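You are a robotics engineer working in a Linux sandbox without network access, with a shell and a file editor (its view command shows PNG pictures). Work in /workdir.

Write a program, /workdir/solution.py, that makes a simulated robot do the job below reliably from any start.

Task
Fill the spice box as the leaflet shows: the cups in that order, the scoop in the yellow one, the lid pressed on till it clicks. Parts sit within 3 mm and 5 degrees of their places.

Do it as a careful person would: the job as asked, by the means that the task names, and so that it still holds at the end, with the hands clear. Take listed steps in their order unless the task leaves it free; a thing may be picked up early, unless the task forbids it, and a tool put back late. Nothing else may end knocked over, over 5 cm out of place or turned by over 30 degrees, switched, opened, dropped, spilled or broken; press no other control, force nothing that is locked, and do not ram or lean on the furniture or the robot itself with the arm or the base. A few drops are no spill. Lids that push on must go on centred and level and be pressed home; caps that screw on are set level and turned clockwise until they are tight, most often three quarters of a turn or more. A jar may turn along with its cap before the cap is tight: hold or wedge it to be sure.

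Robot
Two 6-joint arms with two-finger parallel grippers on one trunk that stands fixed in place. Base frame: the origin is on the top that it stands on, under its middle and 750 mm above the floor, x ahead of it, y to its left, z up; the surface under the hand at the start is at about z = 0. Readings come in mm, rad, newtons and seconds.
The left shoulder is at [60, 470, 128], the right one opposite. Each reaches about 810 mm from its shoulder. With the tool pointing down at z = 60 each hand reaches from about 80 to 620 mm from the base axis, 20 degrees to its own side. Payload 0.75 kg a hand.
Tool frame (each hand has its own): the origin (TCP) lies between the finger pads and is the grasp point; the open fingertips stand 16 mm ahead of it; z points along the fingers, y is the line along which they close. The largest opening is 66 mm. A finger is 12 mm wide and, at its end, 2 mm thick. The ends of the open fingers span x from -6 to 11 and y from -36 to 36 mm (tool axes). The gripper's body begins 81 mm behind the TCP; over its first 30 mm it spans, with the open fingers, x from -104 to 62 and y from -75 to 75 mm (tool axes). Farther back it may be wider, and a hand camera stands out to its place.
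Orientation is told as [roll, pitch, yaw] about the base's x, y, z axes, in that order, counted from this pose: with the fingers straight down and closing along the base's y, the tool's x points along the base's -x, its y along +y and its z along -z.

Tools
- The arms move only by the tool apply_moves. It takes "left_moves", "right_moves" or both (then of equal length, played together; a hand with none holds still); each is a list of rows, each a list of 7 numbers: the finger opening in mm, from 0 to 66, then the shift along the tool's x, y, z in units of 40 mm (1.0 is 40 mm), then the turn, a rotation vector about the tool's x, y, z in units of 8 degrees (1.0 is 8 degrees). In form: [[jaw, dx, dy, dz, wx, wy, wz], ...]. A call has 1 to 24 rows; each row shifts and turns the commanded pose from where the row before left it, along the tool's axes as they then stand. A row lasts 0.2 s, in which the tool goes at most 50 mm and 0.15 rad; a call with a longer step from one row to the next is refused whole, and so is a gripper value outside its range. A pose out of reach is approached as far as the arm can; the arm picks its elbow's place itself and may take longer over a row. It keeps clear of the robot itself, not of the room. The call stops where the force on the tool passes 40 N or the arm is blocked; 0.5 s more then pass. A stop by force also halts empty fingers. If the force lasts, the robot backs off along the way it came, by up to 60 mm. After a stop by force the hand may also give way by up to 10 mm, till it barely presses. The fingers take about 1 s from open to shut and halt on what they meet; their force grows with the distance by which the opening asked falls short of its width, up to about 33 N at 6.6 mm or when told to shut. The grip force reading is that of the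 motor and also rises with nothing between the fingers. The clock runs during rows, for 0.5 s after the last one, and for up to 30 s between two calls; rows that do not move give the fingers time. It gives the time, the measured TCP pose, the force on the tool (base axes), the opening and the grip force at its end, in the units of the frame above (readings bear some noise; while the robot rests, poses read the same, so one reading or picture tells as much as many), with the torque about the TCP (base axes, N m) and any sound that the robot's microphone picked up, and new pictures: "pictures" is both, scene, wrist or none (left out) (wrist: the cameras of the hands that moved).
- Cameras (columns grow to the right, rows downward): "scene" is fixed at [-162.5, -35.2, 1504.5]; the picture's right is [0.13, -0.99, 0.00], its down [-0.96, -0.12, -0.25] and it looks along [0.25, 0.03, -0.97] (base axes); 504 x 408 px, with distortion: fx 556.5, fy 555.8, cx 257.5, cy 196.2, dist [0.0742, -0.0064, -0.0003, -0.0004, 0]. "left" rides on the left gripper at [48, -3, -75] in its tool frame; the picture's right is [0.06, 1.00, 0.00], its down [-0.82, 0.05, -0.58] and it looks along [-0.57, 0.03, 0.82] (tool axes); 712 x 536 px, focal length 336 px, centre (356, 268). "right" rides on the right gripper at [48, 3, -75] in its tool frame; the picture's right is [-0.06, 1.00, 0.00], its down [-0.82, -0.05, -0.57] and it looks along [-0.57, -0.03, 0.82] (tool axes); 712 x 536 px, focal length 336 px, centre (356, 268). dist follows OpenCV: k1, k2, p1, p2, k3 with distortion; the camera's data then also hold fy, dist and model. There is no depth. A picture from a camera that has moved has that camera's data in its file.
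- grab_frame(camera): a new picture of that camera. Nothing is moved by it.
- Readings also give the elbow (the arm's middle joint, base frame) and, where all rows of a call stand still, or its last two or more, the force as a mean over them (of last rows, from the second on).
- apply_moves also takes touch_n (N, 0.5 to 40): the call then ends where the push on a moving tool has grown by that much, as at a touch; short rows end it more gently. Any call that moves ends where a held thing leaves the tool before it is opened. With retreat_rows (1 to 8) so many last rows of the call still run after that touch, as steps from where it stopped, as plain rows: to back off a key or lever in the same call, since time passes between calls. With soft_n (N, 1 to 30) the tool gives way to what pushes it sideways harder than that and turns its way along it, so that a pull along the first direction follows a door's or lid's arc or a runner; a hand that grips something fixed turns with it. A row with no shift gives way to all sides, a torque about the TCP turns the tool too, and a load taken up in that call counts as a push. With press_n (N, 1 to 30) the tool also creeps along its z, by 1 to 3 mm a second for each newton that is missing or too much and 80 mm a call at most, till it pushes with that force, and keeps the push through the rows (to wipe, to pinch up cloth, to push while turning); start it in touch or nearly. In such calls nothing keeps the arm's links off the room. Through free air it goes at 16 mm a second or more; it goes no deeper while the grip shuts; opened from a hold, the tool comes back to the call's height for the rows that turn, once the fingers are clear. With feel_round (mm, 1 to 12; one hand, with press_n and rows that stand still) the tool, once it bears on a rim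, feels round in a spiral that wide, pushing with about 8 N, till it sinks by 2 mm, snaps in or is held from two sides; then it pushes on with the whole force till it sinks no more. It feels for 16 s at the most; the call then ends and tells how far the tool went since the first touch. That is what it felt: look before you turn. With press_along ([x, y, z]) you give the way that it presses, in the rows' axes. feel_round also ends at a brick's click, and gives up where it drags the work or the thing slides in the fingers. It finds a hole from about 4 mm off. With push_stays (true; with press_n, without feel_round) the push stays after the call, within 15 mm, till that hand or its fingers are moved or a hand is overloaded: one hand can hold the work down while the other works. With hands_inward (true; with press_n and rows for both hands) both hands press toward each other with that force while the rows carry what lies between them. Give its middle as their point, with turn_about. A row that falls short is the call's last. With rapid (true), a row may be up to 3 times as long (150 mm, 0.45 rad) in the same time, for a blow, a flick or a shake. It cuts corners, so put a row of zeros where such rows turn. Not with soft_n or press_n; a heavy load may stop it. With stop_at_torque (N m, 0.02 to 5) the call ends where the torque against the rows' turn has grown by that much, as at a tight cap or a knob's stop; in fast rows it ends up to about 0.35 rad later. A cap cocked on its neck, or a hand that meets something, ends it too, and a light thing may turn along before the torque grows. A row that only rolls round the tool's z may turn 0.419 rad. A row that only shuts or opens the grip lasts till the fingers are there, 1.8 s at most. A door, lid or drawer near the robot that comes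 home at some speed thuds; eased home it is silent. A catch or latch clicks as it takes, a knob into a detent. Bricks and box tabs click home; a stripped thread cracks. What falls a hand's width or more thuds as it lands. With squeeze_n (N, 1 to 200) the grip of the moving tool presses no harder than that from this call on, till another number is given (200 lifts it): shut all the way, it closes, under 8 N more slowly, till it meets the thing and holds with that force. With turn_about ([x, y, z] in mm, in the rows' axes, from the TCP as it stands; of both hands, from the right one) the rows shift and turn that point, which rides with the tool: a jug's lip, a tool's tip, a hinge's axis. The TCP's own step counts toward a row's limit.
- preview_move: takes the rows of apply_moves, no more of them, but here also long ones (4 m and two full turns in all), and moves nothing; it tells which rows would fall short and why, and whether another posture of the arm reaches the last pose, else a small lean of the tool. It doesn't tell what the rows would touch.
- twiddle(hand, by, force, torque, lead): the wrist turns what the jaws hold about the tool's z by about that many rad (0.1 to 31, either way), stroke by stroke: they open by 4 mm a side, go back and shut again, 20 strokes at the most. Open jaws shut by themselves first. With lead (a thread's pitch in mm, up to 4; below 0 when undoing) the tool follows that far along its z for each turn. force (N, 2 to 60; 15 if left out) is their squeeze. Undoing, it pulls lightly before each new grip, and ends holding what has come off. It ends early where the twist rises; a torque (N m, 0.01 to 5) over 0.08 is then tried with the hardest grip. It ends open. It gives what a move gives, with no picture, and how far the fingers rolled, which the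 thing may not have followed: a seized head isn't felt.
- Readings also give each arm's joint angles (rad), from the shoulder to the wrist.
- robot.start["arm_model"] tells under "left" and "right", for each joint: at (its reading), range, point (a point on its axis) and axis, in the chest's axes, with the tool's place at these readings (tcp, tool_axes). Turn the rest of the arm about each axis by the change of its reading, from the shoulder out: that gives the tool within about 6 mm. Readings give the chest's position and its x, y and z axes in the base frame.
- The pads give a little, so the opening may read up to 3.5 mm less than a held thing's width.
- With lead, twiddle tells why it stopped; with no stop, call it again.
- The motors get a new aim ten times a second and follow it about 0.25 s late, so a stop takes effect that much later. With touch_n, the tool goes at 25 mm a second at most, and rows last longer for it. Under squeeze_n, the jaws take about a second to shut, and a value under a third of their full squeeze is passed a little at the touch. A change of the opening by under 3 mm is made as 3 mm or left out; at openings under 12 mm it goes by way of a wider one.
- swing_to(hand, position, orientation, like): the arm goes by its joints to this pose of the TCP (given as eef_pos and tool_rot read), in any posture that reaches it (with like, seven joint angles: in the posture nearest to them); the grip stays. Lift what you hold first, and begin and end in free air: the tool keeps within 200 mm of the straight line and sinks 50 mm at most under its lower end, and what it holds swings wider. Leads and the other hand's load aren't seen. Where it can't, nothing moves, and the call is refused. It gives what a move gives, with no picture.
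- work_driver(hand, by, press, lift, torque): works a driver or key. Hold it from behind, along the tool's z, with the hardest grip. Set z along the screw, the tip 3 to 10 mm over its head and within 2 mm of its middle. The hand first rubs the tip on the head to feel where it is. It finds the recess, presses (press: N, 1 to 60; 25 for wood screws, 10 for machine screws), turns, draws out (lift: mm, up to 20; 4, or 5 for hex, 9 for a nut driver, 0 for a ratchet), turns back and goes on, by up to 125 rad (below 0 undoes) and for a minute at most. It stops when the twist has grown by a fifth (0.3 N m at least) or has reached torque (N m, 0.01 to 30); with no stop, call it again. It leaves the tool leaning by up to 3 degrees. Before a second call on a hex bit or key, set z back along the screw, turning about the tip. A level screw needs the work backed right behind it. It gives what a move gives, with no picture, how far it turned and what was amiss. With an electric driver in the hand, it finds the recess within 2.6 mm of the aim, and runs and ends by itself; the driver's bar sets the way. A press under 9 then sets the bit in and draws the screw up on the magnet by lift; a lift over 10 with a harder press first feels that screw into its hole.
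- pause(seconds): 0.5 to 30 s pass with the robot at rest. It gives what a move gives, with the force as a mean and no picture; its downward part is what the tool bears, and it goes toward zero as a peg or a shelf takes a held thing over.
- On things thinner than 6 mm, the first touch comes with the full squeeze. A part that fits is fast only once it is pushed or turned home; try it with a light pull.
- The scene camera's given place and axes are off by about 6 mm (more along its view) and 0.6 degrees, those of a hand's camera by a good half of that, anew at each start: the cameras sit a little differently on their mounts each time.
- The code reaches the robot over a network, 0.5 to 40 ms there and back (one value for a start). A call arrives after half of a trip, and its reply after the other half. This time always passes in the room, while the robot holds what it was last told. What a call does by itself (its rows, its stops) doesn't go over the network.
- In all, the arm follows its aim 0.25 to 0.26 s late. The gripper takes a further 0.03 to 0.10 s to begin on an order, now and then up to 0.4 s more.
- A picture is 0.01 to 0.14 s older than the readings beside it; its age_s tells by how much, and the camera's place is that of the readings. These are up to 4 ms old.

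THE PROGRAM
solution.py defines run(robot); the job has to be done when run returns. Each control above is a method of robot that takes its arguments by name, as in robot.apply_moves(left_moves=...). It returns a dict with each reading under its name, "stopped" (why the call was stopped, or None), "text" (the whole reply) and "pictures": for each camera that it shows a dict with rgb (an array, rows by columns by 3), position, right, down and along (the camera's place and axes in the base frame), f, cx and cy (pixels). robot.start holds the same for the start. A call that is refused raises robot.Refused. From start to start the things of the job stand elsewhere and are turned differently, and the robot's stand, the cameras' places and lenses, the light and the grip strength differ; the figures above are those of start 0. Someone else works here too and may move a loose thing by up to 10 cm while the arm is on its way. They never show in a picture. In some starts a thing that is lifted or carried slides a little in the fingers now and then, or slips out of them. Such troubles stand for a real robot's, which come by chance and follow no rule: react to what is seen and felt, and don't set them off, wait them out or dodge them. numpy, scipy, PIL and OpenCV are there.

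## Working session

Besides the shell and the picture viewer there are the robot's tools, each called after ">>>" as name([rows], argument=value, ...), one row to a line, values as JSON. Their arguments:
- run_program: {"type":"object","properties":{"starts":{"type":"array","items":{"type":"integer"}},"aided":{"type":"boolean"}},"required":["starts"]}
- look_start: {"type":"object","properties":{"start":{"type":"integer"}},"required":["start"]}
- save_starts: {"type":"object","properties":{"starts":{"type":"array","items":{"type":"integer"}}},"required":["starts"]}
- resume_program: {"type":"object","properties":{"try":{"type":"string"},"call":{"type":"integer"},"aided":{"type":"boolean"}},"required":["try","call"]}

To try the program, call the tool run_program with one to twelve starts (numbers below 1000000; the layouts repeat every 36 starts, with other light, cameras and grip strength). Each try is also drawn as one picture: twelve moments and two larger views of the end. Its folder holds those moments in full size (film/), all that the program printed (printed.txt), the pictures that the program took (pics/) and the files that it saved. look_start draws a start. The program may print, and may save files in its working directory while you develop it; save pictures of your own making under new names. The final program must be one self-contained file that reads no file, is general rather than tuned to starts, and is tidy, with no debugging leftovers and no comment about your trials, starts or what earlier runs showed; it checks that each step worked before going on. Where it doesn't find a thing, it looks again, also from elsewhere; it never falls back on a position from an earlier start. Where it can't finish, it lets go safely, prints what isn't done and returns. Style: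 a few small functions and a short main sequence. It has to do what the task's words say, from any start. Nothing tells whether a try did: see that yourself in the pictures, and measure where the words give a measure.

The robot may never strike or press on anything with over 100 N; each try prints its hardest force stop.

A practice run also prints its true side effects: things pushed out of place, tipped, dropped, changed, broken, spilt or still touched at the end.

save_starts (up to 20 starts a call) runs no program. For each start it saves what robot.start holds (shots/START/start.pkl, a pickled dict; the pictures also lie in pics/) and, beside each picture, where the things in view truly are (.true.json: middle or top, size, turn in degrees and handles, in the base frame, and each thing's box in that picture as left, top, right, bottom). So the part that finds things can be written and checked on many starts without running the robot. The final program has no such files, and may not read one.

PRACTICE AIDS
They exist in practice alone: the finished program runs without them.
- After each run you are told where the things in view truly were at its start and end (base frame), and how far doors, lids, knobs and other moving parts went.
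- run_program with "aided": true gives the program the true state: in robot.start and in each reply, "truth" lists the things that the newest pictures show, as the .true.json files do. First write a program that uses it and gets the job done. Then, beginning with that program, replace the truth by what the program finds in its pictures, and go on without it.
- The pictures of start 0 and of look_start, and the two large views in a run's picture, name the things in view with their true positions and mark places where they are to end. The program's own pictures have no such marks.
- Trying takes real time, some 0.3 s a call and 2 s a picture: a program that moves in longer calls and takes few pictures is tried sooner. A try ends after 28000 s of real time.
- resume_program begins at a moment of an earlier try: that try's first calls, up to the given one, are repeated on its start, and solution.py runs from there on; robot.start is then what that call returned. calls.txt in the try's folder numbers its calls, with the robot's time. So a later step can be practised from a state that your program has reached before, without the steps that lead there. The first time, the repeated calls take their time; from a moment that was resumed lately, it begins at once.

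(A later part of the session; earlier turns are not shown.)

```bash
cd /workdir && ls && cat dev/build.sh && cat src/p1_head.py && cat src/p2_arm.py
```

```text
__pycache__
dev
pics
runs
shots
solution.py
src
start0
#!/bin/bash
cd /workdir; cat src/p1_head.py src/p2_arm.py src/p3_view.py src/p4_plan.py src/p5_job.py > dev/core.py
if [ "$1" = final ]; then cp dev/core.py solution.py; else cat dev/core.py dev/debug.py > solution.py; fi
python3 -m py_compile solution.py && wc -l dev/core.py
"""Fill the spice box as its leaflet shows, then press the lid on.

The hand cameras survey the table; the rims seen in those pictures also calibrate both arms.
Each part is then found again, picked, lined up with the box by eye, set down and inspected.
Lengths are in mm, angles in rad, and places in the robot's base frame.
"""
from collections import namedtuple
from itertools import product

import cv2
import numpy as np
from scipy.spatial.transform import Rotation

UP = np.array([0., 0., 1.])
TOOL_DOWN = np.diag([-1., 1., -1.])

# The leaflet: the cups in their order, each with its bearing (degrees) from the box's middle.
SLOTS = {'turmeric': None, 'cardamom': -120, 'salt': -60, 'chilli': 0, 'cumin': 60, 'mustard': 120, 'lentil': 180}
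RING_RADIUS = 57.25
SCOOP_YAW = -np.pi / 2
SEAT = {'cup': 4., 'scoop': 31., 'lid': 34.}      # height of a part's foot in the filled box

# Circular edges of each kind of part, as (radius, half width, height above its foot).
RIMS = {'cup': [(27., .75, 40.)], 'box': [(87.3, .75, 45.3)], 'lid': [(92.25, 0., 14.3), (78., 0., 14.3)]}
SIZE = {'cup': (28., 40.), 'box': (89., 46.), 'lid': (92.5, 36.), 'scoop': (23., 10.)}      # radius, height

# Colour of each spice against the steel top: log red/green, log green/blue, log brightness.
SPICES = {'turmeric': (.32, .98, -.1), 'cardamom': (-.12, .54, -.1), 'salt': (.02, .02, 0.), 'chilli': (.86, .08, -.8),
          'cumin': (.26, .32, -.4), 'mustard': (.06, -.01, -1.), 'lentil': (.58, .55, -.3)}

Pose = namedtuple('Pose', 'place yaw')      # place of a part's foot; yaw is None where any way round will do


class Trouble(Exception):
    """A step went wrong; it may be tried again."""


def kind_of(name):
    return 'cup' if name in SLOTS else name


# ---------------------------------------------------------------- geometry

def about_z(a):
    return np.array([[np.cos(a), -np.sin(a), 0], [np.sin(a), np.cos(a), 0], [0, 0, 1]])


def about_y(a):
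    return np.array([[np.cos(a), 0, np.sin(a)], [0, 1, 0], [-np.sin(a), 0, np.cos(a)]])


def turn(vector):
    return cv2.Rodrigues(np.asarray(vector, float))[0]


def turn_between(axes, other):
    """The rotation vector, in the first axes, that takes them to the other."""
    return Rotation.from_matrix(axes.T @ other).as_rotvec()


def tool_axes(yaw, lean):
    """Fingers down, camera looking toward yaw, the gripper's body leaning that way by lean."""
    return about_z(yaw) @ about_y(lean) @ TOOL_DOWN


def heading(a):
    return np.array([np.cos(a), np.sin(a), 0.])


def wrap(a):
    return (a + np.pi) % (2 * np.pi) - np.pi


def at_height(p, z):
    return np.array([p[0], p[1], z], float)


def apart(p, q):
    return np.hypot(p[0] - q[0], p[1] - q[1])


UPPER_ARM, FOREARM, HAND = np.array([59.55, 0., 300.]), 300., 199.7


def forward(q):
    """Tool place (from the shoulder) and axes at the joint angles q."""
    upper = about_z(q[0]) @ about_y(q[1])
    fore = upper @ about_y(q[2])
    axes = fore @ about_z(q[3]) @ about_y(q[4]) @ about_z(q[5])
    return upper @ UPPER_ARM + FOREARM * fore[:, 2] + HAND * axes[:, 2], axes


def inverse(place, axes):
    """Joint angles, elbow up, for a tool place (from the shoulder) and axes."""
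    wrist = place - HAND * axes[:, 2]
    length, crank = np.linalg.norm(UPPER_ARM), np.arctan2(UPPER_ARM[0], UPPER_ARM[2])
    bend = np.arccos(np.clip((wrist @ wrist - length ** 2 - FOREARM ** 2) / (2 * length * FOREARM), -1, 1))
    waist = np.arctan2(wrist[1], wrist[0])
    shoulder = (np.arctan2(np.hypot(*wrist[:2]), wrist[2]) - crank
                - np.arctan2(FOREARM * np.sin(bend), length + FOREARM * np.cos(bend)))
    rest = (about_z(waist) @ about_y(shoulder + bend + crank)).T @ axes
    return np.array([waist, shoulder, bend + crank, np.arctan2(rest[1, 2], rest[0, 2]),
                     np.arccos(np.clip(rest[2, 2], -1, 1)), np.arctan2(rest[2, 1], -rest[2, 0])])

# ---------------------------------------------------------------- arms

def lead(q, way):
    """How far the command has to be ahead of the joints for them to go this way against weight and friction."""
    reach = np.hypot(*forward(q)[0][:2])
    sag, friction = np.array([[0, -4 - .048 * reach, -3, 0, 0, 0], [2.5, 6 + .028 * reach, 4, 2, 2, 2]]) / 1e3
    return sag + friction * way


class Arm:
    """One arm: its readings, its calibration, and moves that allow for the friction in its joints."""

    def __init__(self, robot, name):
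        self.robot, self.name, self.reading = robot, name, robot.start
        self.side = 1 if name == 'left' else -1
        self.shoulder = np.array([60., 470. * self.side, 128.])
        self.errors = np.zeros(15)
        (place, axes), (eye, eye_axes) = self.read_pose(), camera_pose(robot.start['pictures'][name])
        self.mount = axes.T @ (eye - place), axes.T @ eye_axes
        self.aim, self.aim_sure = self.joints(), False      # the joints' command
        self.way = np.zeros(6)                              # which way each joint was last sent
        self.opening, self.held_width = 66., None

    def read(self, key):
        return self.reading[f'{self.name}_{key}']

    def read_pose(self):
        return np.array(self.read('eef_pos')), Rotation.from_euler('xyz', self.read('tool_rot')).as_matrix() @ TOOL_DOWN

    def joints(self):
        """The joint readings, refined by the pose reading."""
        q = np.delete(self.read('joint angles'), 2) * [-self.side, 1, 1, -self.side, 1, -self.side]
        (place, axes), (read_place, read_axes) = forward(q), self.read_pose()

        def change(other_place, other_axes):
            return np.r_[(other_place - place) / .12, turn_between(axes, other_axes) / 6e-4]

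        jacobian = np.array([change(*forward(q + step)) * 1e4 for step in np.eye(6) / 1e4])
        return q + np.linalg.solve(jacobian @ jacobian.T + np.eye(6) / 4.5e-4 ** 2,
                                   jacobian @ change(read_place - self.shoulder, read_axes))

    def pose(self, q=None):
        """Where the tool truly is, now or at the joint readings q."""
        place, axes = forward((self.joints() if q is None else q) + self.errors[:6])
        return place + self.shoulder + self.errors[6:9], axes

    def point(self, ahead, q=None):
        """Where a point given in tool axes is."""
        place, axes = self.pose(q)
        return place + axes @ ahead

    def solve(self, place, axes):
        return inverse(place - self.shoulder - self.errors[6:9], axes) - self.errors[:6]

    def camera(self, q, errors):
        place, axes = forward(q + errors[:6])
        eye = place + self.shoulder + errors[6:9] + axes @ (self.mount[0] + errors[9:12])
        return eye, axes @ turn(errors[12:]) @ self.mount[1]

    def look(self):
        self.reading = self.robot.pause(seconds=.5)
        return View(self, self.robot.grab_frame(camera=self.name)['pictures'][self.name])

    def rows(self, aim):
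        """Rows that take the command to the joint angles aim."""
        (start, axes), (end, end_axes) = forward(self.aim), forward(aim)
        self.aim, spin = aim, turn_between(axes, end_axes)
        n = int(max(np.linalg.norm(end - start) / 49, np.linalg.norm(spin) / .148)) + 1
        return [[self.opening, *(end - start) @ axes @ turn(spin * k / n) / (40 * n), *np.degrees(spin) / (8 * n)]
                for k in range(n)]

    def play(self, rows, wait=1, **options):
        """Run rows and give what was heard; raises Trouble at a stop or when the held part is gone."""
        rows, heard = np.array(rows + [[self.opening] + [0] * 6] * wait, float).tolist(), ''
        for first in range(0, len(rows), 24):
            self.reading = self.robot.apply_moves(**{f'{self.name}_moves': rows[first:first + 24]}, **options)
            heard += str(self.reading.get('heard') or '')
            lost = self.held_width is not None and self.read('finger_gap') < self.held_width - 3.5
            if self.reading['stopped'] or lost or any('out of reach' in key for key in self.reading):
                self.aim, self.aim_sure = self.joints(), False
                self.held_width = None if lost or 'left the tool' in str(self.reading['stopped']) else self.held_width
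                raise Trouble(self.reading['stopped'] or ('the part slipped out' if lost else 'out of reach'))
        return heard

    def follow(self, path, insist=False):
        """Go through the joint angles of path; with insist, the command keeps what it was ahead beyond the usual."""
        q, rows = self.joints(), []
        extra = (self.aim - q - lead(q, self.way)) * insist
        for goal in path:
            way = np.where(np.abs(goal - q) > 5e-4, np.sign(goal - q), self.way)
            extra[1] *= way[1] == self.way[1]
            q, self.way = goal, way
            rows += self.rows(goal + lead(goal, way) + extra)
        return self.play(rows)

    def path(self, place, axes, count=None, bulge=0., timing=1., step=30.):
        """Joint angles along a line to a pose; bulge bends it sideways, and timing above 1 turns the tool late."""
        here, start, end = self.pose()[0], self.joints(), self.solve(place, axes)
        way = place - here
        count = count or int(1.4 * max((np.linalg.norm(way) + abs(bulge)) / step, np.abs(end - start).max() / .14)) + 2
        aside = np.cross(UP, way) / (np.hypot(*way[:2]) + 1e-6)
        path = []
        for done in np.sin(np.linspace(0, np.pi / 2, count + 1)[1:]) ** 2:
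            turned = done ** timing if timing >= 1 else 1 - (1 - done) ** (1 / timing)
            point = here + way * done + aside * bulge * np.sin(np.pi * done)
            path.append(self.solve(point, self.pose(start + (end - start) * turned)[1]))
        return path

    def move(self, place, axes, step=30.):
        self.follow(self.path(place, axes, step=step))

    def rise(self, height, step=15.):
        place, axes = self.pose()
        self.move(place + height * UP, axes, step)

    def glide(self, goal, axes, ahead=np.zeros(3), level=.7, high=1., step=8.):
        """Take the point ahead (tool axes) to goal in short, corrected steps; gives False if something is in the way.

        It goes down only while it is over the goal, and leaves small corrections to the elbow and the wrist.
        """
        for _ in range(10 + int(abs(goal[2] - self.point(ahead)[2]) / step * 2)):
            q = self.joints()
            here = self.point(ahead, q)
            miss, pressed = goal - here, here[2] - self.point(ahead, self.aim - lead(q, self.way))[2]
            off = np.hypot(*miss[:2])
            if pressed > 7 and self.aim_sure:
                self.follow([q])
                break
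            if off < level and abs(miss[2]) < high:
                break
            miss[:2] *= off > level / 2
            miss[2] = np.clip(miss[2], -step * (off < 2 * level), step) * (abs(miss[2]) >= high)
            change = self.solve(here + miss - axes @ ahead, axes) - q
            change *= np.abs(change) > [.005, .012 * (change[1] * self.way[1] < 0), 9, 9, 9, .01]
            jacobian = np.array([self.point(ahead, q + joint) - here for joint in np.eye(6) / 1e3]).T * 1e3
            change[2:5] = np.linalg.solve(jacobian[:, 2:5], miss - jacobian @ change)
            self.follow([q + change / 2, q + change], insist=True)
        return self.point(ahead)[2] < goal[2] + 3 + high

    def press(self, force):
        """Lean down on what the tool touches, with about this force, by the shoulder and the elbow."""
        q = self.joints()
        here = self.pose(q)[0]
        levers = np.array([here[2] - self.pose(q + joint)[0][2] for joint in np.eye(6) / 1e3])
        self.way[1:3] = 1
        return self.play(self.rows(q + lead(q, self.way) + force * levers * [0, 1 / 450, 1 / 220, 0, 0, 0]), 3)

    def grip(self, opening, squeeze=200):
        self.opening, self.held_width = opening, None
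        self.play([], 2, squeeze_n=squeeze)

    def renew_aim(self):
        """After a stop the command is only roughly known; this sets it outright. For free air only."""
        if self.aim_sure:
            return
        aim = self.joints() + lead(self.joints(), 0)
        place, axes = forward(aim)
        try:
            self.reading = self.robot.swing_to(
                hand=self.name, position=(place + self.shoulder).tolist(), like=self.read('joint angles'),
                orientation=Rotation.from_matrix(axes @ TOOL_DOWN).as_euler('xyz').tolist())
            self.aim, self.aim_sure = aim, True
        except self.robot.Refused:
            pass
```

```bash
cd /workdir && cat src/p3_view.py && cat src/p4_plan.py
```

```text
# ---------------------------------------------------------------- pictures

# Outline of one finger as the hand camera sees it (tool axes, y from the pad).
FINGER = np.array([[-9, 0, -58], [-7, -.5, 17], [8, -.5, 17], [8, 4, 17], [17, 24, -30], [17, 150, -30], [-9, 150, -58]])
Outline = namedtuple('Outline', 'points across width')
Fit = namedtuple('Fit', 'place turned score seen pixels used weights')


class View:
    """A hand camera's picture, placed by its arm's present calibration."""

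    def __init__(self, arm, picture):
        self.arm, self.q, self.gap = arm, arm.joints(), arm.read('finger_gap')
        self.rgb, self.f, self.middle = picture['rgb'], picture['f'], np.array([picture['cx'], picture['cy']]) - .5
        self.update()

    def update(self):
        """Place the camera, and mark as free what the fingers don't cover."""
        self.place, self.axes = self.arm.camera(self.q, self.arm.errors)
        place, axes = self.arm.pose(self.q)
        free = np.ones(self.rgb.shape[:2], np.uint8)
        for side in (1, -1):
            finger = self.project(place + (FINGER + [0, self.gap / 2, 0]) * [1, side, 1] @ axes.T)
            cv2.fillPoly(free, [finger.astype(np.int32)], 0)
        self.free = cv2.erode(free, np.ones((7, 7)), borderValue=0)
        self.white = np.median(self.rgb[::4, ::4][self.free[::4, ::4] > 0], axis=0)

    def project(self, points):
        local = (points - self.place) @ self.axes
        return local[..., :2] / np.maximum(local[..., 2:], 1e-3) * self.f + self.middle

    def rays(self, pixels):
        return np.c_[(pixels - self.middle) / self.f, np.ones(len(pixels))]

    def sample(self, image, pixels, mode=cv2.INTER_LINEAR):
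        return cv2.remap(image, np.atleast_3d(pixels).reshape(len(pixels), -1, 2).astype(np.float32), None, mode)

    def shows(self, points):
        return self.sample(self.free, self.project(points), cv2.INTER_NEAREST).squeeze() > 0

    def hide(self, points):
        """Leave out what lies behind a solid with these corners."""
        cv2.fillConvexPoly(self.free, cv2.convexHull(self.project(points).clip(-1e4, 1e4).astype(np.int32)), 0)

    def tint(self, colours):
        """Colours in the terms of SPICES."""
        red, green, blue = np.moveaxis(np.log((colours + 8.) / (self.white + 8.)), -1, 0)
        return np.stack([red - green, green - blue, green], -1)

    def plan(self, centre, half, step):
        """The picture redrawn as a level square round centre: colours, places and what is in sight."""
        ticks = np.arange(-half, half + step / 2, step)
        places = centre + np.stack(np.meshgrid(ticks, ticks, 0., indexing='ij'), -1)[:, :, 0]
        steep = np.hypot(*(places - self.place)[..., :2].T).T < 2 * (self.place[2] - centre[2])
        return self.sample(self.rgb, self.project(places)).astype(np.float32), places, self.shows(places) & steep


def camera_pose(picture):
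    axes = Rotation.from_matrix(np.c_[picture['right'], picture['down'], picture['along']]).as_matrix()
    return np.array(picture['position'], float), axes


def outline(*parts):
    """Points round the rims of (kind, place) parts."""
    points, across, width = [], [], []
    for kind, place in parts:
        for radius, half, height in RIMS[kind]:
            out = np.array([heading(a) for a in np.linspace(0, 2 * np.pi, 48 if kind == 'cup' else 96, endpoint=False)])
            points.append(place + radius * out + height * UP)
            across.append(out)
            width.append(np.full(len(out), half))
    return Outline(np.vstack(points), np.vstack(across), np.concatenate(width))


def scoop_outline(yaw):
    """Points round the scoop's bowl and along its handle, which points toward yaw."""
    bowl = np.array([heading(a) for a in np.linspace(.7, 2 * np.pi - .7, 40)])
    sides = [([x, 4 * side, 7], [0, side, 0]) for x in np.linspace(1, 19, 14) for side in (1, -1)]
    points, across = np.array(sides + [([22, y, 7], [1, 0, 0]) for y in np.linspace(-2, 2, 8)]).transpose(1, 0, 2)
    points, across = np.vstack([[-12, 0, 9.5] + 10 * bowl, points]), np.vstack([bowl, across])
    return Outline(points @ about_z(yaw).T, across @ about_z(yaw).T, np.zeros(len(points)))


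def lookup(table, offsets):
    """Row by row, the table's value so many pixels from its middle (two columns a pixel)."""
    column = np.clip(2 * offsets + table.shape[1] // 2, 0, table.shape[1] - 1.001)
    low, rows = column.astype(int), np.arange(len(table))
    return table[rows, low] + (table[rows, low + 1] - table[rows, low]) * (column - low)


def rim_evidence(view, pixels, normals, half_width, reach):
    """For each pixel, how much the picture looks like a rim at each offset along its normal."""
    offsets = np.arange(-reach - 4, reach + 4.1, .5)
    lines = pixels[:, None] + normals[:, None] * offsets[:, None]
    beside = normals[:, None, ::-1] * [-1, 1]
    colours = sum(view.sample(view.rgb, lines + k * beside, cv2.INTER_CUBIC).astype(float) for k in range(-2, 3)) / 5
    slope = 2 * np.sqrt((np.gradient(colours, axis=1) ** 2).mean(-1))
    offsets = offsets[8:-8]
    inner, outer = (lookup(slope, offsets[:, None] + k * half_width).T for k in (-1, 1))
    sharp = np.sqrt(inner) + np.sqrt(outer) + 2 * (inner * outer) ** .25
    return offsets, (inner / (inner + 8) + outer / (outer + 8)) / 2, sharp


def guesses(offsets, evidence, jacobian, prior):
    """The most promising moves of an outline, from random samples of the evidence's peaks."""
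    smooth = cv2.GaussianBlur(evidence, (0, 1), offsets[-1] / 15 + .5)
    smooth -= cv2.blur(smooth, (21, 1))
    smooth[:, [0, -1]] = 0
    peaks = np.where((smooth > np.roll(smooth, 1, 1)) & (smooth >= np.roll(smooth, -1, 1)), smooth.clip(0), 0) ** 2 + 1e-12
    freedom = max(2, (np.abs(jacobian).max(0) > .5).sum())
    drawn = np.random.default_rng(0).choice(peaks.size, (600, freedom), p=peaks.ravel() / peaks.sum())
    rows, columns = np.unravel_index(drawn, peaks.shape)
    part = jacobian[rows].transpose(0, 2, 1)
    moves = np.linalg.solve(part @ jacobian[rows] + np.eye(len(prior)) / 2,
                            part @ offsets[columns][..., None] - prior[:, None] / 2)[..., 0]
    moves[0] = 0
    merit = lookup(smooth, moves @ jacobian.T).mean(1) - .002 * ((moves + prior) ** 2).sum(1)
    return moves[np.argsort(-merit)[:6]]


def polish(move, offsets, evidence, sharp, jacobian, prior):
    """Pull a guess onto the nearest rim points; gives its merit, the move, the points' offsets and weights."""
    rows = np.arange(len(sharp))
    for scale in (1.5, 1., 1.):
        near = np.exp(-(offsets - (jacobian @ move)[:, None]) ** 2 / (8 * scale ** 2))
        k = np.argmax(sharp * near, 1).clip(2, len(offsets) - 3)
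        k += np.sign(sharp[rows, k + 1] - sharp[rows, k - 1]).astype(int) * (
            np.maximum(sharp[rows, k + 1], sharp[rows, k - 1]) > sharp[rows, k])
        before, top, after = sharp[rows, k - 1], sharp[rows, k], sharp[rows, k + 1]
        found = offsets[k] + np.clip((after - before) / np.maximum(2 * top - after - before, 1e-6), -1, 1) / 4
        for _ in range(3):
            weights = evidence[rows, k] ** 2 / (1 + ((found - jacobian @ move) / (.4 * scale)) ** 2)
            move = np.linalg.solve(jacobian.T * weights @ jacobian + np.eye(len(move)) / 10,
                                   jacobian.T * weights @ found - prior / 10)
    agreed = evidence[rows, k] / (1 + ((found - jacobian @ move) / .7) ** 2)
    return agreed.mean() - .004 * ((move + prior) ** 2).sum(), move, found, weights


def fit(view, shape, place, spread, reach=8):
    """Match an outline near place; spread is how far it may shift (level, up), tip and turn."""
    spread, state = np.array(spread, float)[[0, 0, 1, 2, 2, 3]], np.zeros(6)
    pivot = shape.points.mean(0)

    def drawn(state, nudge=0.):
        move = state * spread
        return view.project((shape.points + nudge - pivot) @ turn(move[3:]).T + pivot + place + move[:3])

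    for window in (reach, 4):
        pixels = drawn(state)
        normals = (drawn(state, np.cross(UP, shape.across)) - pixels)[:, ::-1] * [1, -1]
        normals /= np.linalg.norm(normals, axis=1, keepdims=True) + 1e-9
        scale = np.abs(((drawn(state, shape.across) - pixels) * normals).sum(1))
        half_width = np.where(shape.width > 0, np.hypot(scale * shape.width, .6), 0).clip(0, 3.9)
        seen = view.sample(view.free, pixels, cv2.INTER_NEAREST).ravel() > 0
        if seen.sum() < 16:
            return Fit(place, np.zeros(3), 0., 0., None, None, None)
        jacobian = np.array([((drawn(state + d) - pixels) * normals).sum(1) * 1e3 for d in np.eye(6) / 1e3]).T[seen]
        offsets, evidence, sharp = rim_evidence(view, pixels[seen], normals[seen], half_width[seen], window)
        starts = guesses(offsets, evidence, jacobian, state) if window > 4 else [np.zeros(6)]
        score, move, found, weights = max((polish(m, offsets, evidence, sharp, jacobian, state) for m in starts),
                                          key=lambda result: result[0])
        state = state + move
    shift, turned = np.split(state * spread, 2)
    return Fit(place + shift + pivot - turn(turned) @ pivot, turned, score, seen.mean(),
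               pixels[seen] + normals[seen] * found[:, None], seen, np.sqrt(weights) * scale[seen])


def ring_peaks(view, kind, floor):
    """Places at height floor where the picture has edges like the rims of this kind of part."""
    height = floor + RIMS[kind][0][2]
    drop = view.place[2] - height
    step = drop / (190 if kind == 'cup' else 120)
    colours, places, seen = view.plan(at_height(view.place + .7 * drop * view.axes[:, 2], height), 1.4 * drop, step)
    colours = cv2.GaussianBlur(colours, (0, 0), .7)
    slope = np.gradient(colours, axis=0) + 1j * np.gradient(colours, axis=1)
    doubled = (slope ** 2).mean(-1)
    seen = cv2.erode(seen.astype(np.float32), np.ones((3, 3)))
    edges = doubled / (np.abs(doubled) + 12) * seen
    ticks = np.arange(-(RIMS[kind][0][0] // step) - 4, RIMS[kind][0][0] // step + 5) * step
    spoke = ticks[:, None] + 1j * ticks
    band = sum(np.exp(-((np.abs(spoke) - radius) / step) ** 2) for radius, _, _ in RIMS[kind])
    kernel = band / band.sum() * np.exp(2j * np.angle(spoke))
    match = cv2.filter2D(edges.real, -1, kernel.real) + cv2.filter2D(edges.imag, -1, kernel.imag)
    match /= np.maximum(cv2.filter2D(seen, -1, np.abs(kernel), borderType=cv2.BORDER_CONSTANT), .6)
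    peaks = (match == cv2.dilate(match, np.ones((21, 21)))) & (match > .2)
    return [at_height(p, floor) for p in places[peaks][np.argsort(-match[peaks])[:9 if kind == 'cup' else 2]]]


def spice_in(view, match):
    """The spice whose colour fills a matched rim, if any."""
    middle = view.project(match.place + 40 * UP)
    inside = middle + (match.pixels - middle) * np.linspace(.2, .8, 5)[:, None, None]
    tint = view.tint(np.median(view.sample(view.rgb, inside).reshape(-1, 3), axis=0))
    misfit = {name: np.linalg.norm((tint - colour) * [1, 1, .2]) for name, colour in SPICES.items()}
    name = min(misfit, key=misfit.get)
    return name if misfit[name] < .25 else None


def scoop_blobs(view, floor):
    """Poses of red-brown patches of the scoop's size and shape, for a scoop lying at height floor."""
    drop = view.place[2] - floor - 5
    step = drop / 300
    colours, places, seen = view.plan(at_height(view.place + .5 * drop * view.axes[:, 2], floor + 5), 1.2 * drop, step)
    tint = view.tint(cv2.GaussianBlur(colours, (0, 0), .8))
    wood = (tint[..., 0] - .6 * tint[..., 1] > .12) & seen
    count, labels, stats, _ = cv2.connectedComponentsWithStats(wood.astype(np.uint8))
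    for label in range(1, count):
        if not 330 < stats[label, cv2.CC_STAT_AREA] * step ** 2 < 950:
            continue
        points = places[labels == label][:, :2]
        axis = np.linalg.eigh(np.cov(points.T))[1][:, 1]
        along = (points - points.mean(0)) @ axis
        if (along ** 3).sum() < 0:
            axis, along = -axis, -along
        if 37 < np.ptp(along) < 56 and np.ptp(points @ [-axis[1], axis[0]]) < 32:
            middle = points.mean(0) + axis * (along.max() + along.min()) / 2
            yield Pose(at_height(middle, floor), np.arctan2(axis[1], axis[0]))


Sighting = namedtuple('Sighting', 'name pose view match')


def sight(view, kind, floor=0., spread=(4, 2.5, .01, 0), least=.52):
    """The parts of one kind that a picture shows standing at height floor."""
    if kind == 'scoop':
        for pose in scoop_blobs(view, floor):
            match = fit(view, scoop_outline(pose.yaw), pose.place, (1.5, .2, 0, .05), 5)
            if match.score > least and match.seen > .7:
                yield Sighting(kind, Pose(match.place, pose.yaw + match.turned[2]), view, match)
        return
    for place in ring_peaks(view, kind, floor):
        match = fit(view, outline((kind, np.zeros(3))), place, spread, 7 if kind == 'cup' else 14)
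        if match.score > least and match.seen > (.65 if kind == 'cup' else .5):
            name = spice_in(view, match) if kind == 'cup' else kind
            if name:
                yield Sighting(name, Pose(match.place, None), view, match)


def track(view, name, pose):
    """A part's pose, if the picture shows it close to where it is expected."""
    kind = kind_of(name)
    if kind == 'scoop':
        return next((s.pose for s in sight(view, kind, pose.place[2], least=.4) if apart(s.pose.place, pose.place) < 12), None)
    match = fit(view, outline((kind, np.zeros(3))), pose.place, (2, .7, 0, 0), 12)
    if match.score > .42 and match.seen > .45 and (kind != 'cup' or spice_in(view, match) == name):
        return Pose(match.place, pose.yaw)


def agreeing(sightings, name, within):
    """The best supported group of one part's sightings that lie close together."""
    own = [s for s in sightings if s.name == name]
    groups = [[s for s in own if apart(s.pose.place, seed.pose.place) < within] for seed in own]
    return max(groups, key=lambda group: sum(s.match.score - .45 for s in group), default=[])


# ---------------------------------------------------------------- calibration

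# What each of an arm's errors is expected to be within: joint zeros, base shift, camera shift, camera turn.
ERROR_SPREAD = np.array([.025, .008, .008, .05, .025, .05, 5, 5, 1.5, 3, 3, 3, .005, .005, .005])


def rim_misses(sighting, shape, errors, centre):
    """By how many pixels the rim points of a sighting miss the outline round centre."""
    view, match = sighting.view, sighting.match
    eye, axes = view.arm.camera(view.q, errors)
    rays, model = view.rays(match.pixels) @ axes.T, centre + shape.points[match.used]
    points = eye + rays * (model[:, 2:] - eye[2]) / rays[:, 2:]
    return ((points - model) * shape.across[match.used]).sum(1) * match.weights


def calibrate(arms, groups):
    """Set both arms' errors so that all sightings of each part agree with one rim standing on the table."""
    shapes = [outline((kind_of(group[0].name), np.zeros(3))) for group in groups]
    centres = [np.median([s.pose.place[:2] for s in group], axis=0) for group in groups]
    state = np.concatenate([arm.errors for arm in arms] + centres)
    prior = np.concatenate([ERROR_SPREAD ** -2] * 2 + [np.full(2 * len(groups), 1e-9)])
    for scale in (30, 15, 8, 4, 2, 1, 1, 1):
        matrix, slope = np.diag(prior), prior * state
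        for k, group in enumerate(groups):
            for sighting in group:
                own = np.r_[15 * arms.index(sighting.view.arm) + np.arange(15), 30 + 2 * k, 31 + 2 * k]
                misses, *shifted = [rim_misses(sighting, shapes[k], x[:15], at_height(x[15:], 0))
                                    for x in state[own] + 1e-5 * np.eye(18, 17, -1)]
                jacobian = (shifted - misses) * 1e5
                weight = 12 / len(misses) / (1 + (misses ** 2).mean() / scale ** 2) ** 2
                matrix[np.ix_(own, own)] += weight * jacobian @ jacobian.T
                slope[own] += weight * jacobian @ misses
        state -= np.linalg.solve(matrix, slope)
    arms[0].errors, arms[1].errors = state[:15], state[15:30]


# ---------------------------------------------------------------- planning

Grasp = namedtuple('Grasp', 'arm kind lean flip')
Plan = namedtuple('Plan', 'cost grasp pick_yaw put_yaw target')

OPENING = {'cup': 66., 'scoop': 24., 'lid': 48.}
TIP_HEIGHT = {'cup': 29., 'scoop': 1.5, 'lid': 21.5}      # of the fingertips above a held part's foot
GRIP_WIDTH = {'cup': 54.6, 'scoop': 7.2, 'lid': 23.}      # as the opening reads with the part held
SQUEEZE = 20
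CARRY_HEIGHT = {'cup': 66., 'scoop': 68., 'lid': 66.}     # of a carried part's foot
# The camera mast and the arms' bases, as upright cylinders (x, y, radius, height).
ROBOT = [(0, 0, 48, 70), (0, 0, 34, 2000), (60, 470, 108, 60), (60, -470, 108, 60), (60, 470, 65, 400), (60, -470, 65, 400)]


def grasp_pose(grasp, place, yaw):
    """The tool's pose on a part with its foot at place. Cups are held off centre, to clear their neighbours."""
    slant = np.tan(grasp.lean)
    ahead = {'cup': 3 if grasp.flip else -3 - 9 * slant, 'scoop': -8 if grasp.flip else 8, 'lid': -5 * slant}
    tips = place + ahead[grasp.kind] * heading(yaw) + (TIP_HEIGHT[grasp.kind] + 4 * slant) * UP
    axes = tool_axes(yaw, grasp.lean)
    return tips - 16 * axes[:, 2], axes


def hand_points(opening):
    """Corners of the fingers, the camera and the gripper's body, in tool axes."""
    pad = opening / 2
    half = [(x, pad + y, z) for y, z, xs in ((3, 16, (-7, 7)), (18, -8, (-10, 12)), (45, -28, (-15, 20))) for x in xs]
    half += [(70, 20, -62)] + [(x, y, -81) for x in (-104, -50, 5, 62) for y in (0, 40, 75)]
    return np.array(half + [(x, -y, z) for x, y, z in half], float)


def strain(arm, place, axes, hand, obstacles, back):
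    """How awkward a tool pose is: 0 with room to spare; above about 10 something is at its limit or touches."""
    q, points = arm.solve(place, axes), place + hand @ axes.T
    level = np.hypot(points[:, :1] - obstacles[:, 0], points[:, 1:2] - obstacles[:, 1]) - obstacles[:, 2]
    clearance = np.maximum(level, points[:, 2:] - obstacles[:, 3]).min()
    elbow_out = arm.side * np.sin(q[0]) * (300 * np.sin(q[1]) - 25)
    behind = (points[:, 0] - .577 * points[:, 2]).max() - max(back, place[0] - 10)      # toward the leaning leaflet
    stretch = np.linalg.norm(place - HAND * axes[:, 2] - arm.shoulder)
    excess = [(stretch - 580) / 5, (abs(q[5]) - 2.75) / .05, (q[4] - 2.) / .04, (.6 - q[4]) / .05,
              (elbow_out - 90) / 6, (20 - clearance) / 6, behind / 12]
    return (np.maximum(excess, 0) ** 2).sum() + 100 * (stretch > 599)


def best_yaw(grasp, pose, obstacles, back):
    """The least awkward way to stand on a part at pose and to lift it from there: (cost, yaw)."""
    yaws = np.radians(np.arange(0, 360, 15)) if pose.yaw is None else [pose.yaw + grasp.flip]
    hand, choices = hand_points(OPENING[grasp.kind]), []
    for yaw in yaws:
        low = grasp_pose(grasp, pose.place, yaw)
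        high = grasp_pose(grasp, at_height(pose.place, CARRY_HEIGHT[grasp.kind]), yaw)
        cost = max(strain(grasp.arm, *tool, hand, obstacles, back) for tool in (low, high))
        choices.append((cost + .05 * abs(grasp.arm.solve(*low)[5]), yaw))
    return min(choices)


def direct_plan(arms, kind, source, target, obstacles, back):
    """The best way for one arm to take a part from source to target, given the obstacles at each."""
    plans = []
    flips = (0,) if source.yaw is None and target.yaw is None else (0, np.pi)
    for arm, lean, flip in product(arms, np.radians([0, 12, 24]), flips):
        if max(apart(source.place, arm.shoulder), apart(target.place, arm.shoulder)) < 590 + HAND * np.sin(lean):
            grasp = Grasp(arm, kind, lean, flip)
            (pick, pick_yaw), (put, put_yaw) = (best_yaw(grasp, *end, back) for end in zip((source, target), obstacles))
            plans.append(Plan(pick + put + 6 * lean + .4 * flip * (kind == 'cup'), grasp, pick_yaw, put_yaw, target))
    return min(plans, key=lambda plan: plan.cost, default=Plan(np.inf, None, 0, 0, target))


def free_spots(kind, obstacles, box):
    """Clear places on the table, between the robot and the leaflet, where a part may be parked."""
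    room = SIZE[kind][0]
    for x, y in product(np.arange(60 + room, box[0] + 110 - room, 35), box[1] + np.arange(-315, 316, 35)):
        if (np.hypot(x - obstacles[:, 0], y - obstacles[:, 1]) - obstacles[:, 2]).min() > room + (15 if kind == 'lid' else 30):
            yield np.array([x, y, 0.])


def best_route(arm, place, axes, obstacles, back, load=None):
    """A path to a pose that keeps the hand clear, and a load of this radius from passing over things."""
    hand, routes = hand_points(66), []
    for bulge, timing in product((0, 40, -40, 90, -90), (1, 3, 1 / 3)):
        cost = abs(bulge) / 60 + .3 * (timing != 1)
        for q in arm.path(place, axes, 14, bulge, timing):
            point, its_axes = arm.pose(q)
            cost += strain(arm, point, its_axes, hand, obstacles, back) / 3
            if load:
                cost += (np.hypot(*(obstacles[:, :2] - point[:2]).T) < obstacles[:, 2] + load + 10).sum()
        routes.append((cost, bulge, timing))
    return arm.path(place, axes, None, *min(routes)[1:])
```

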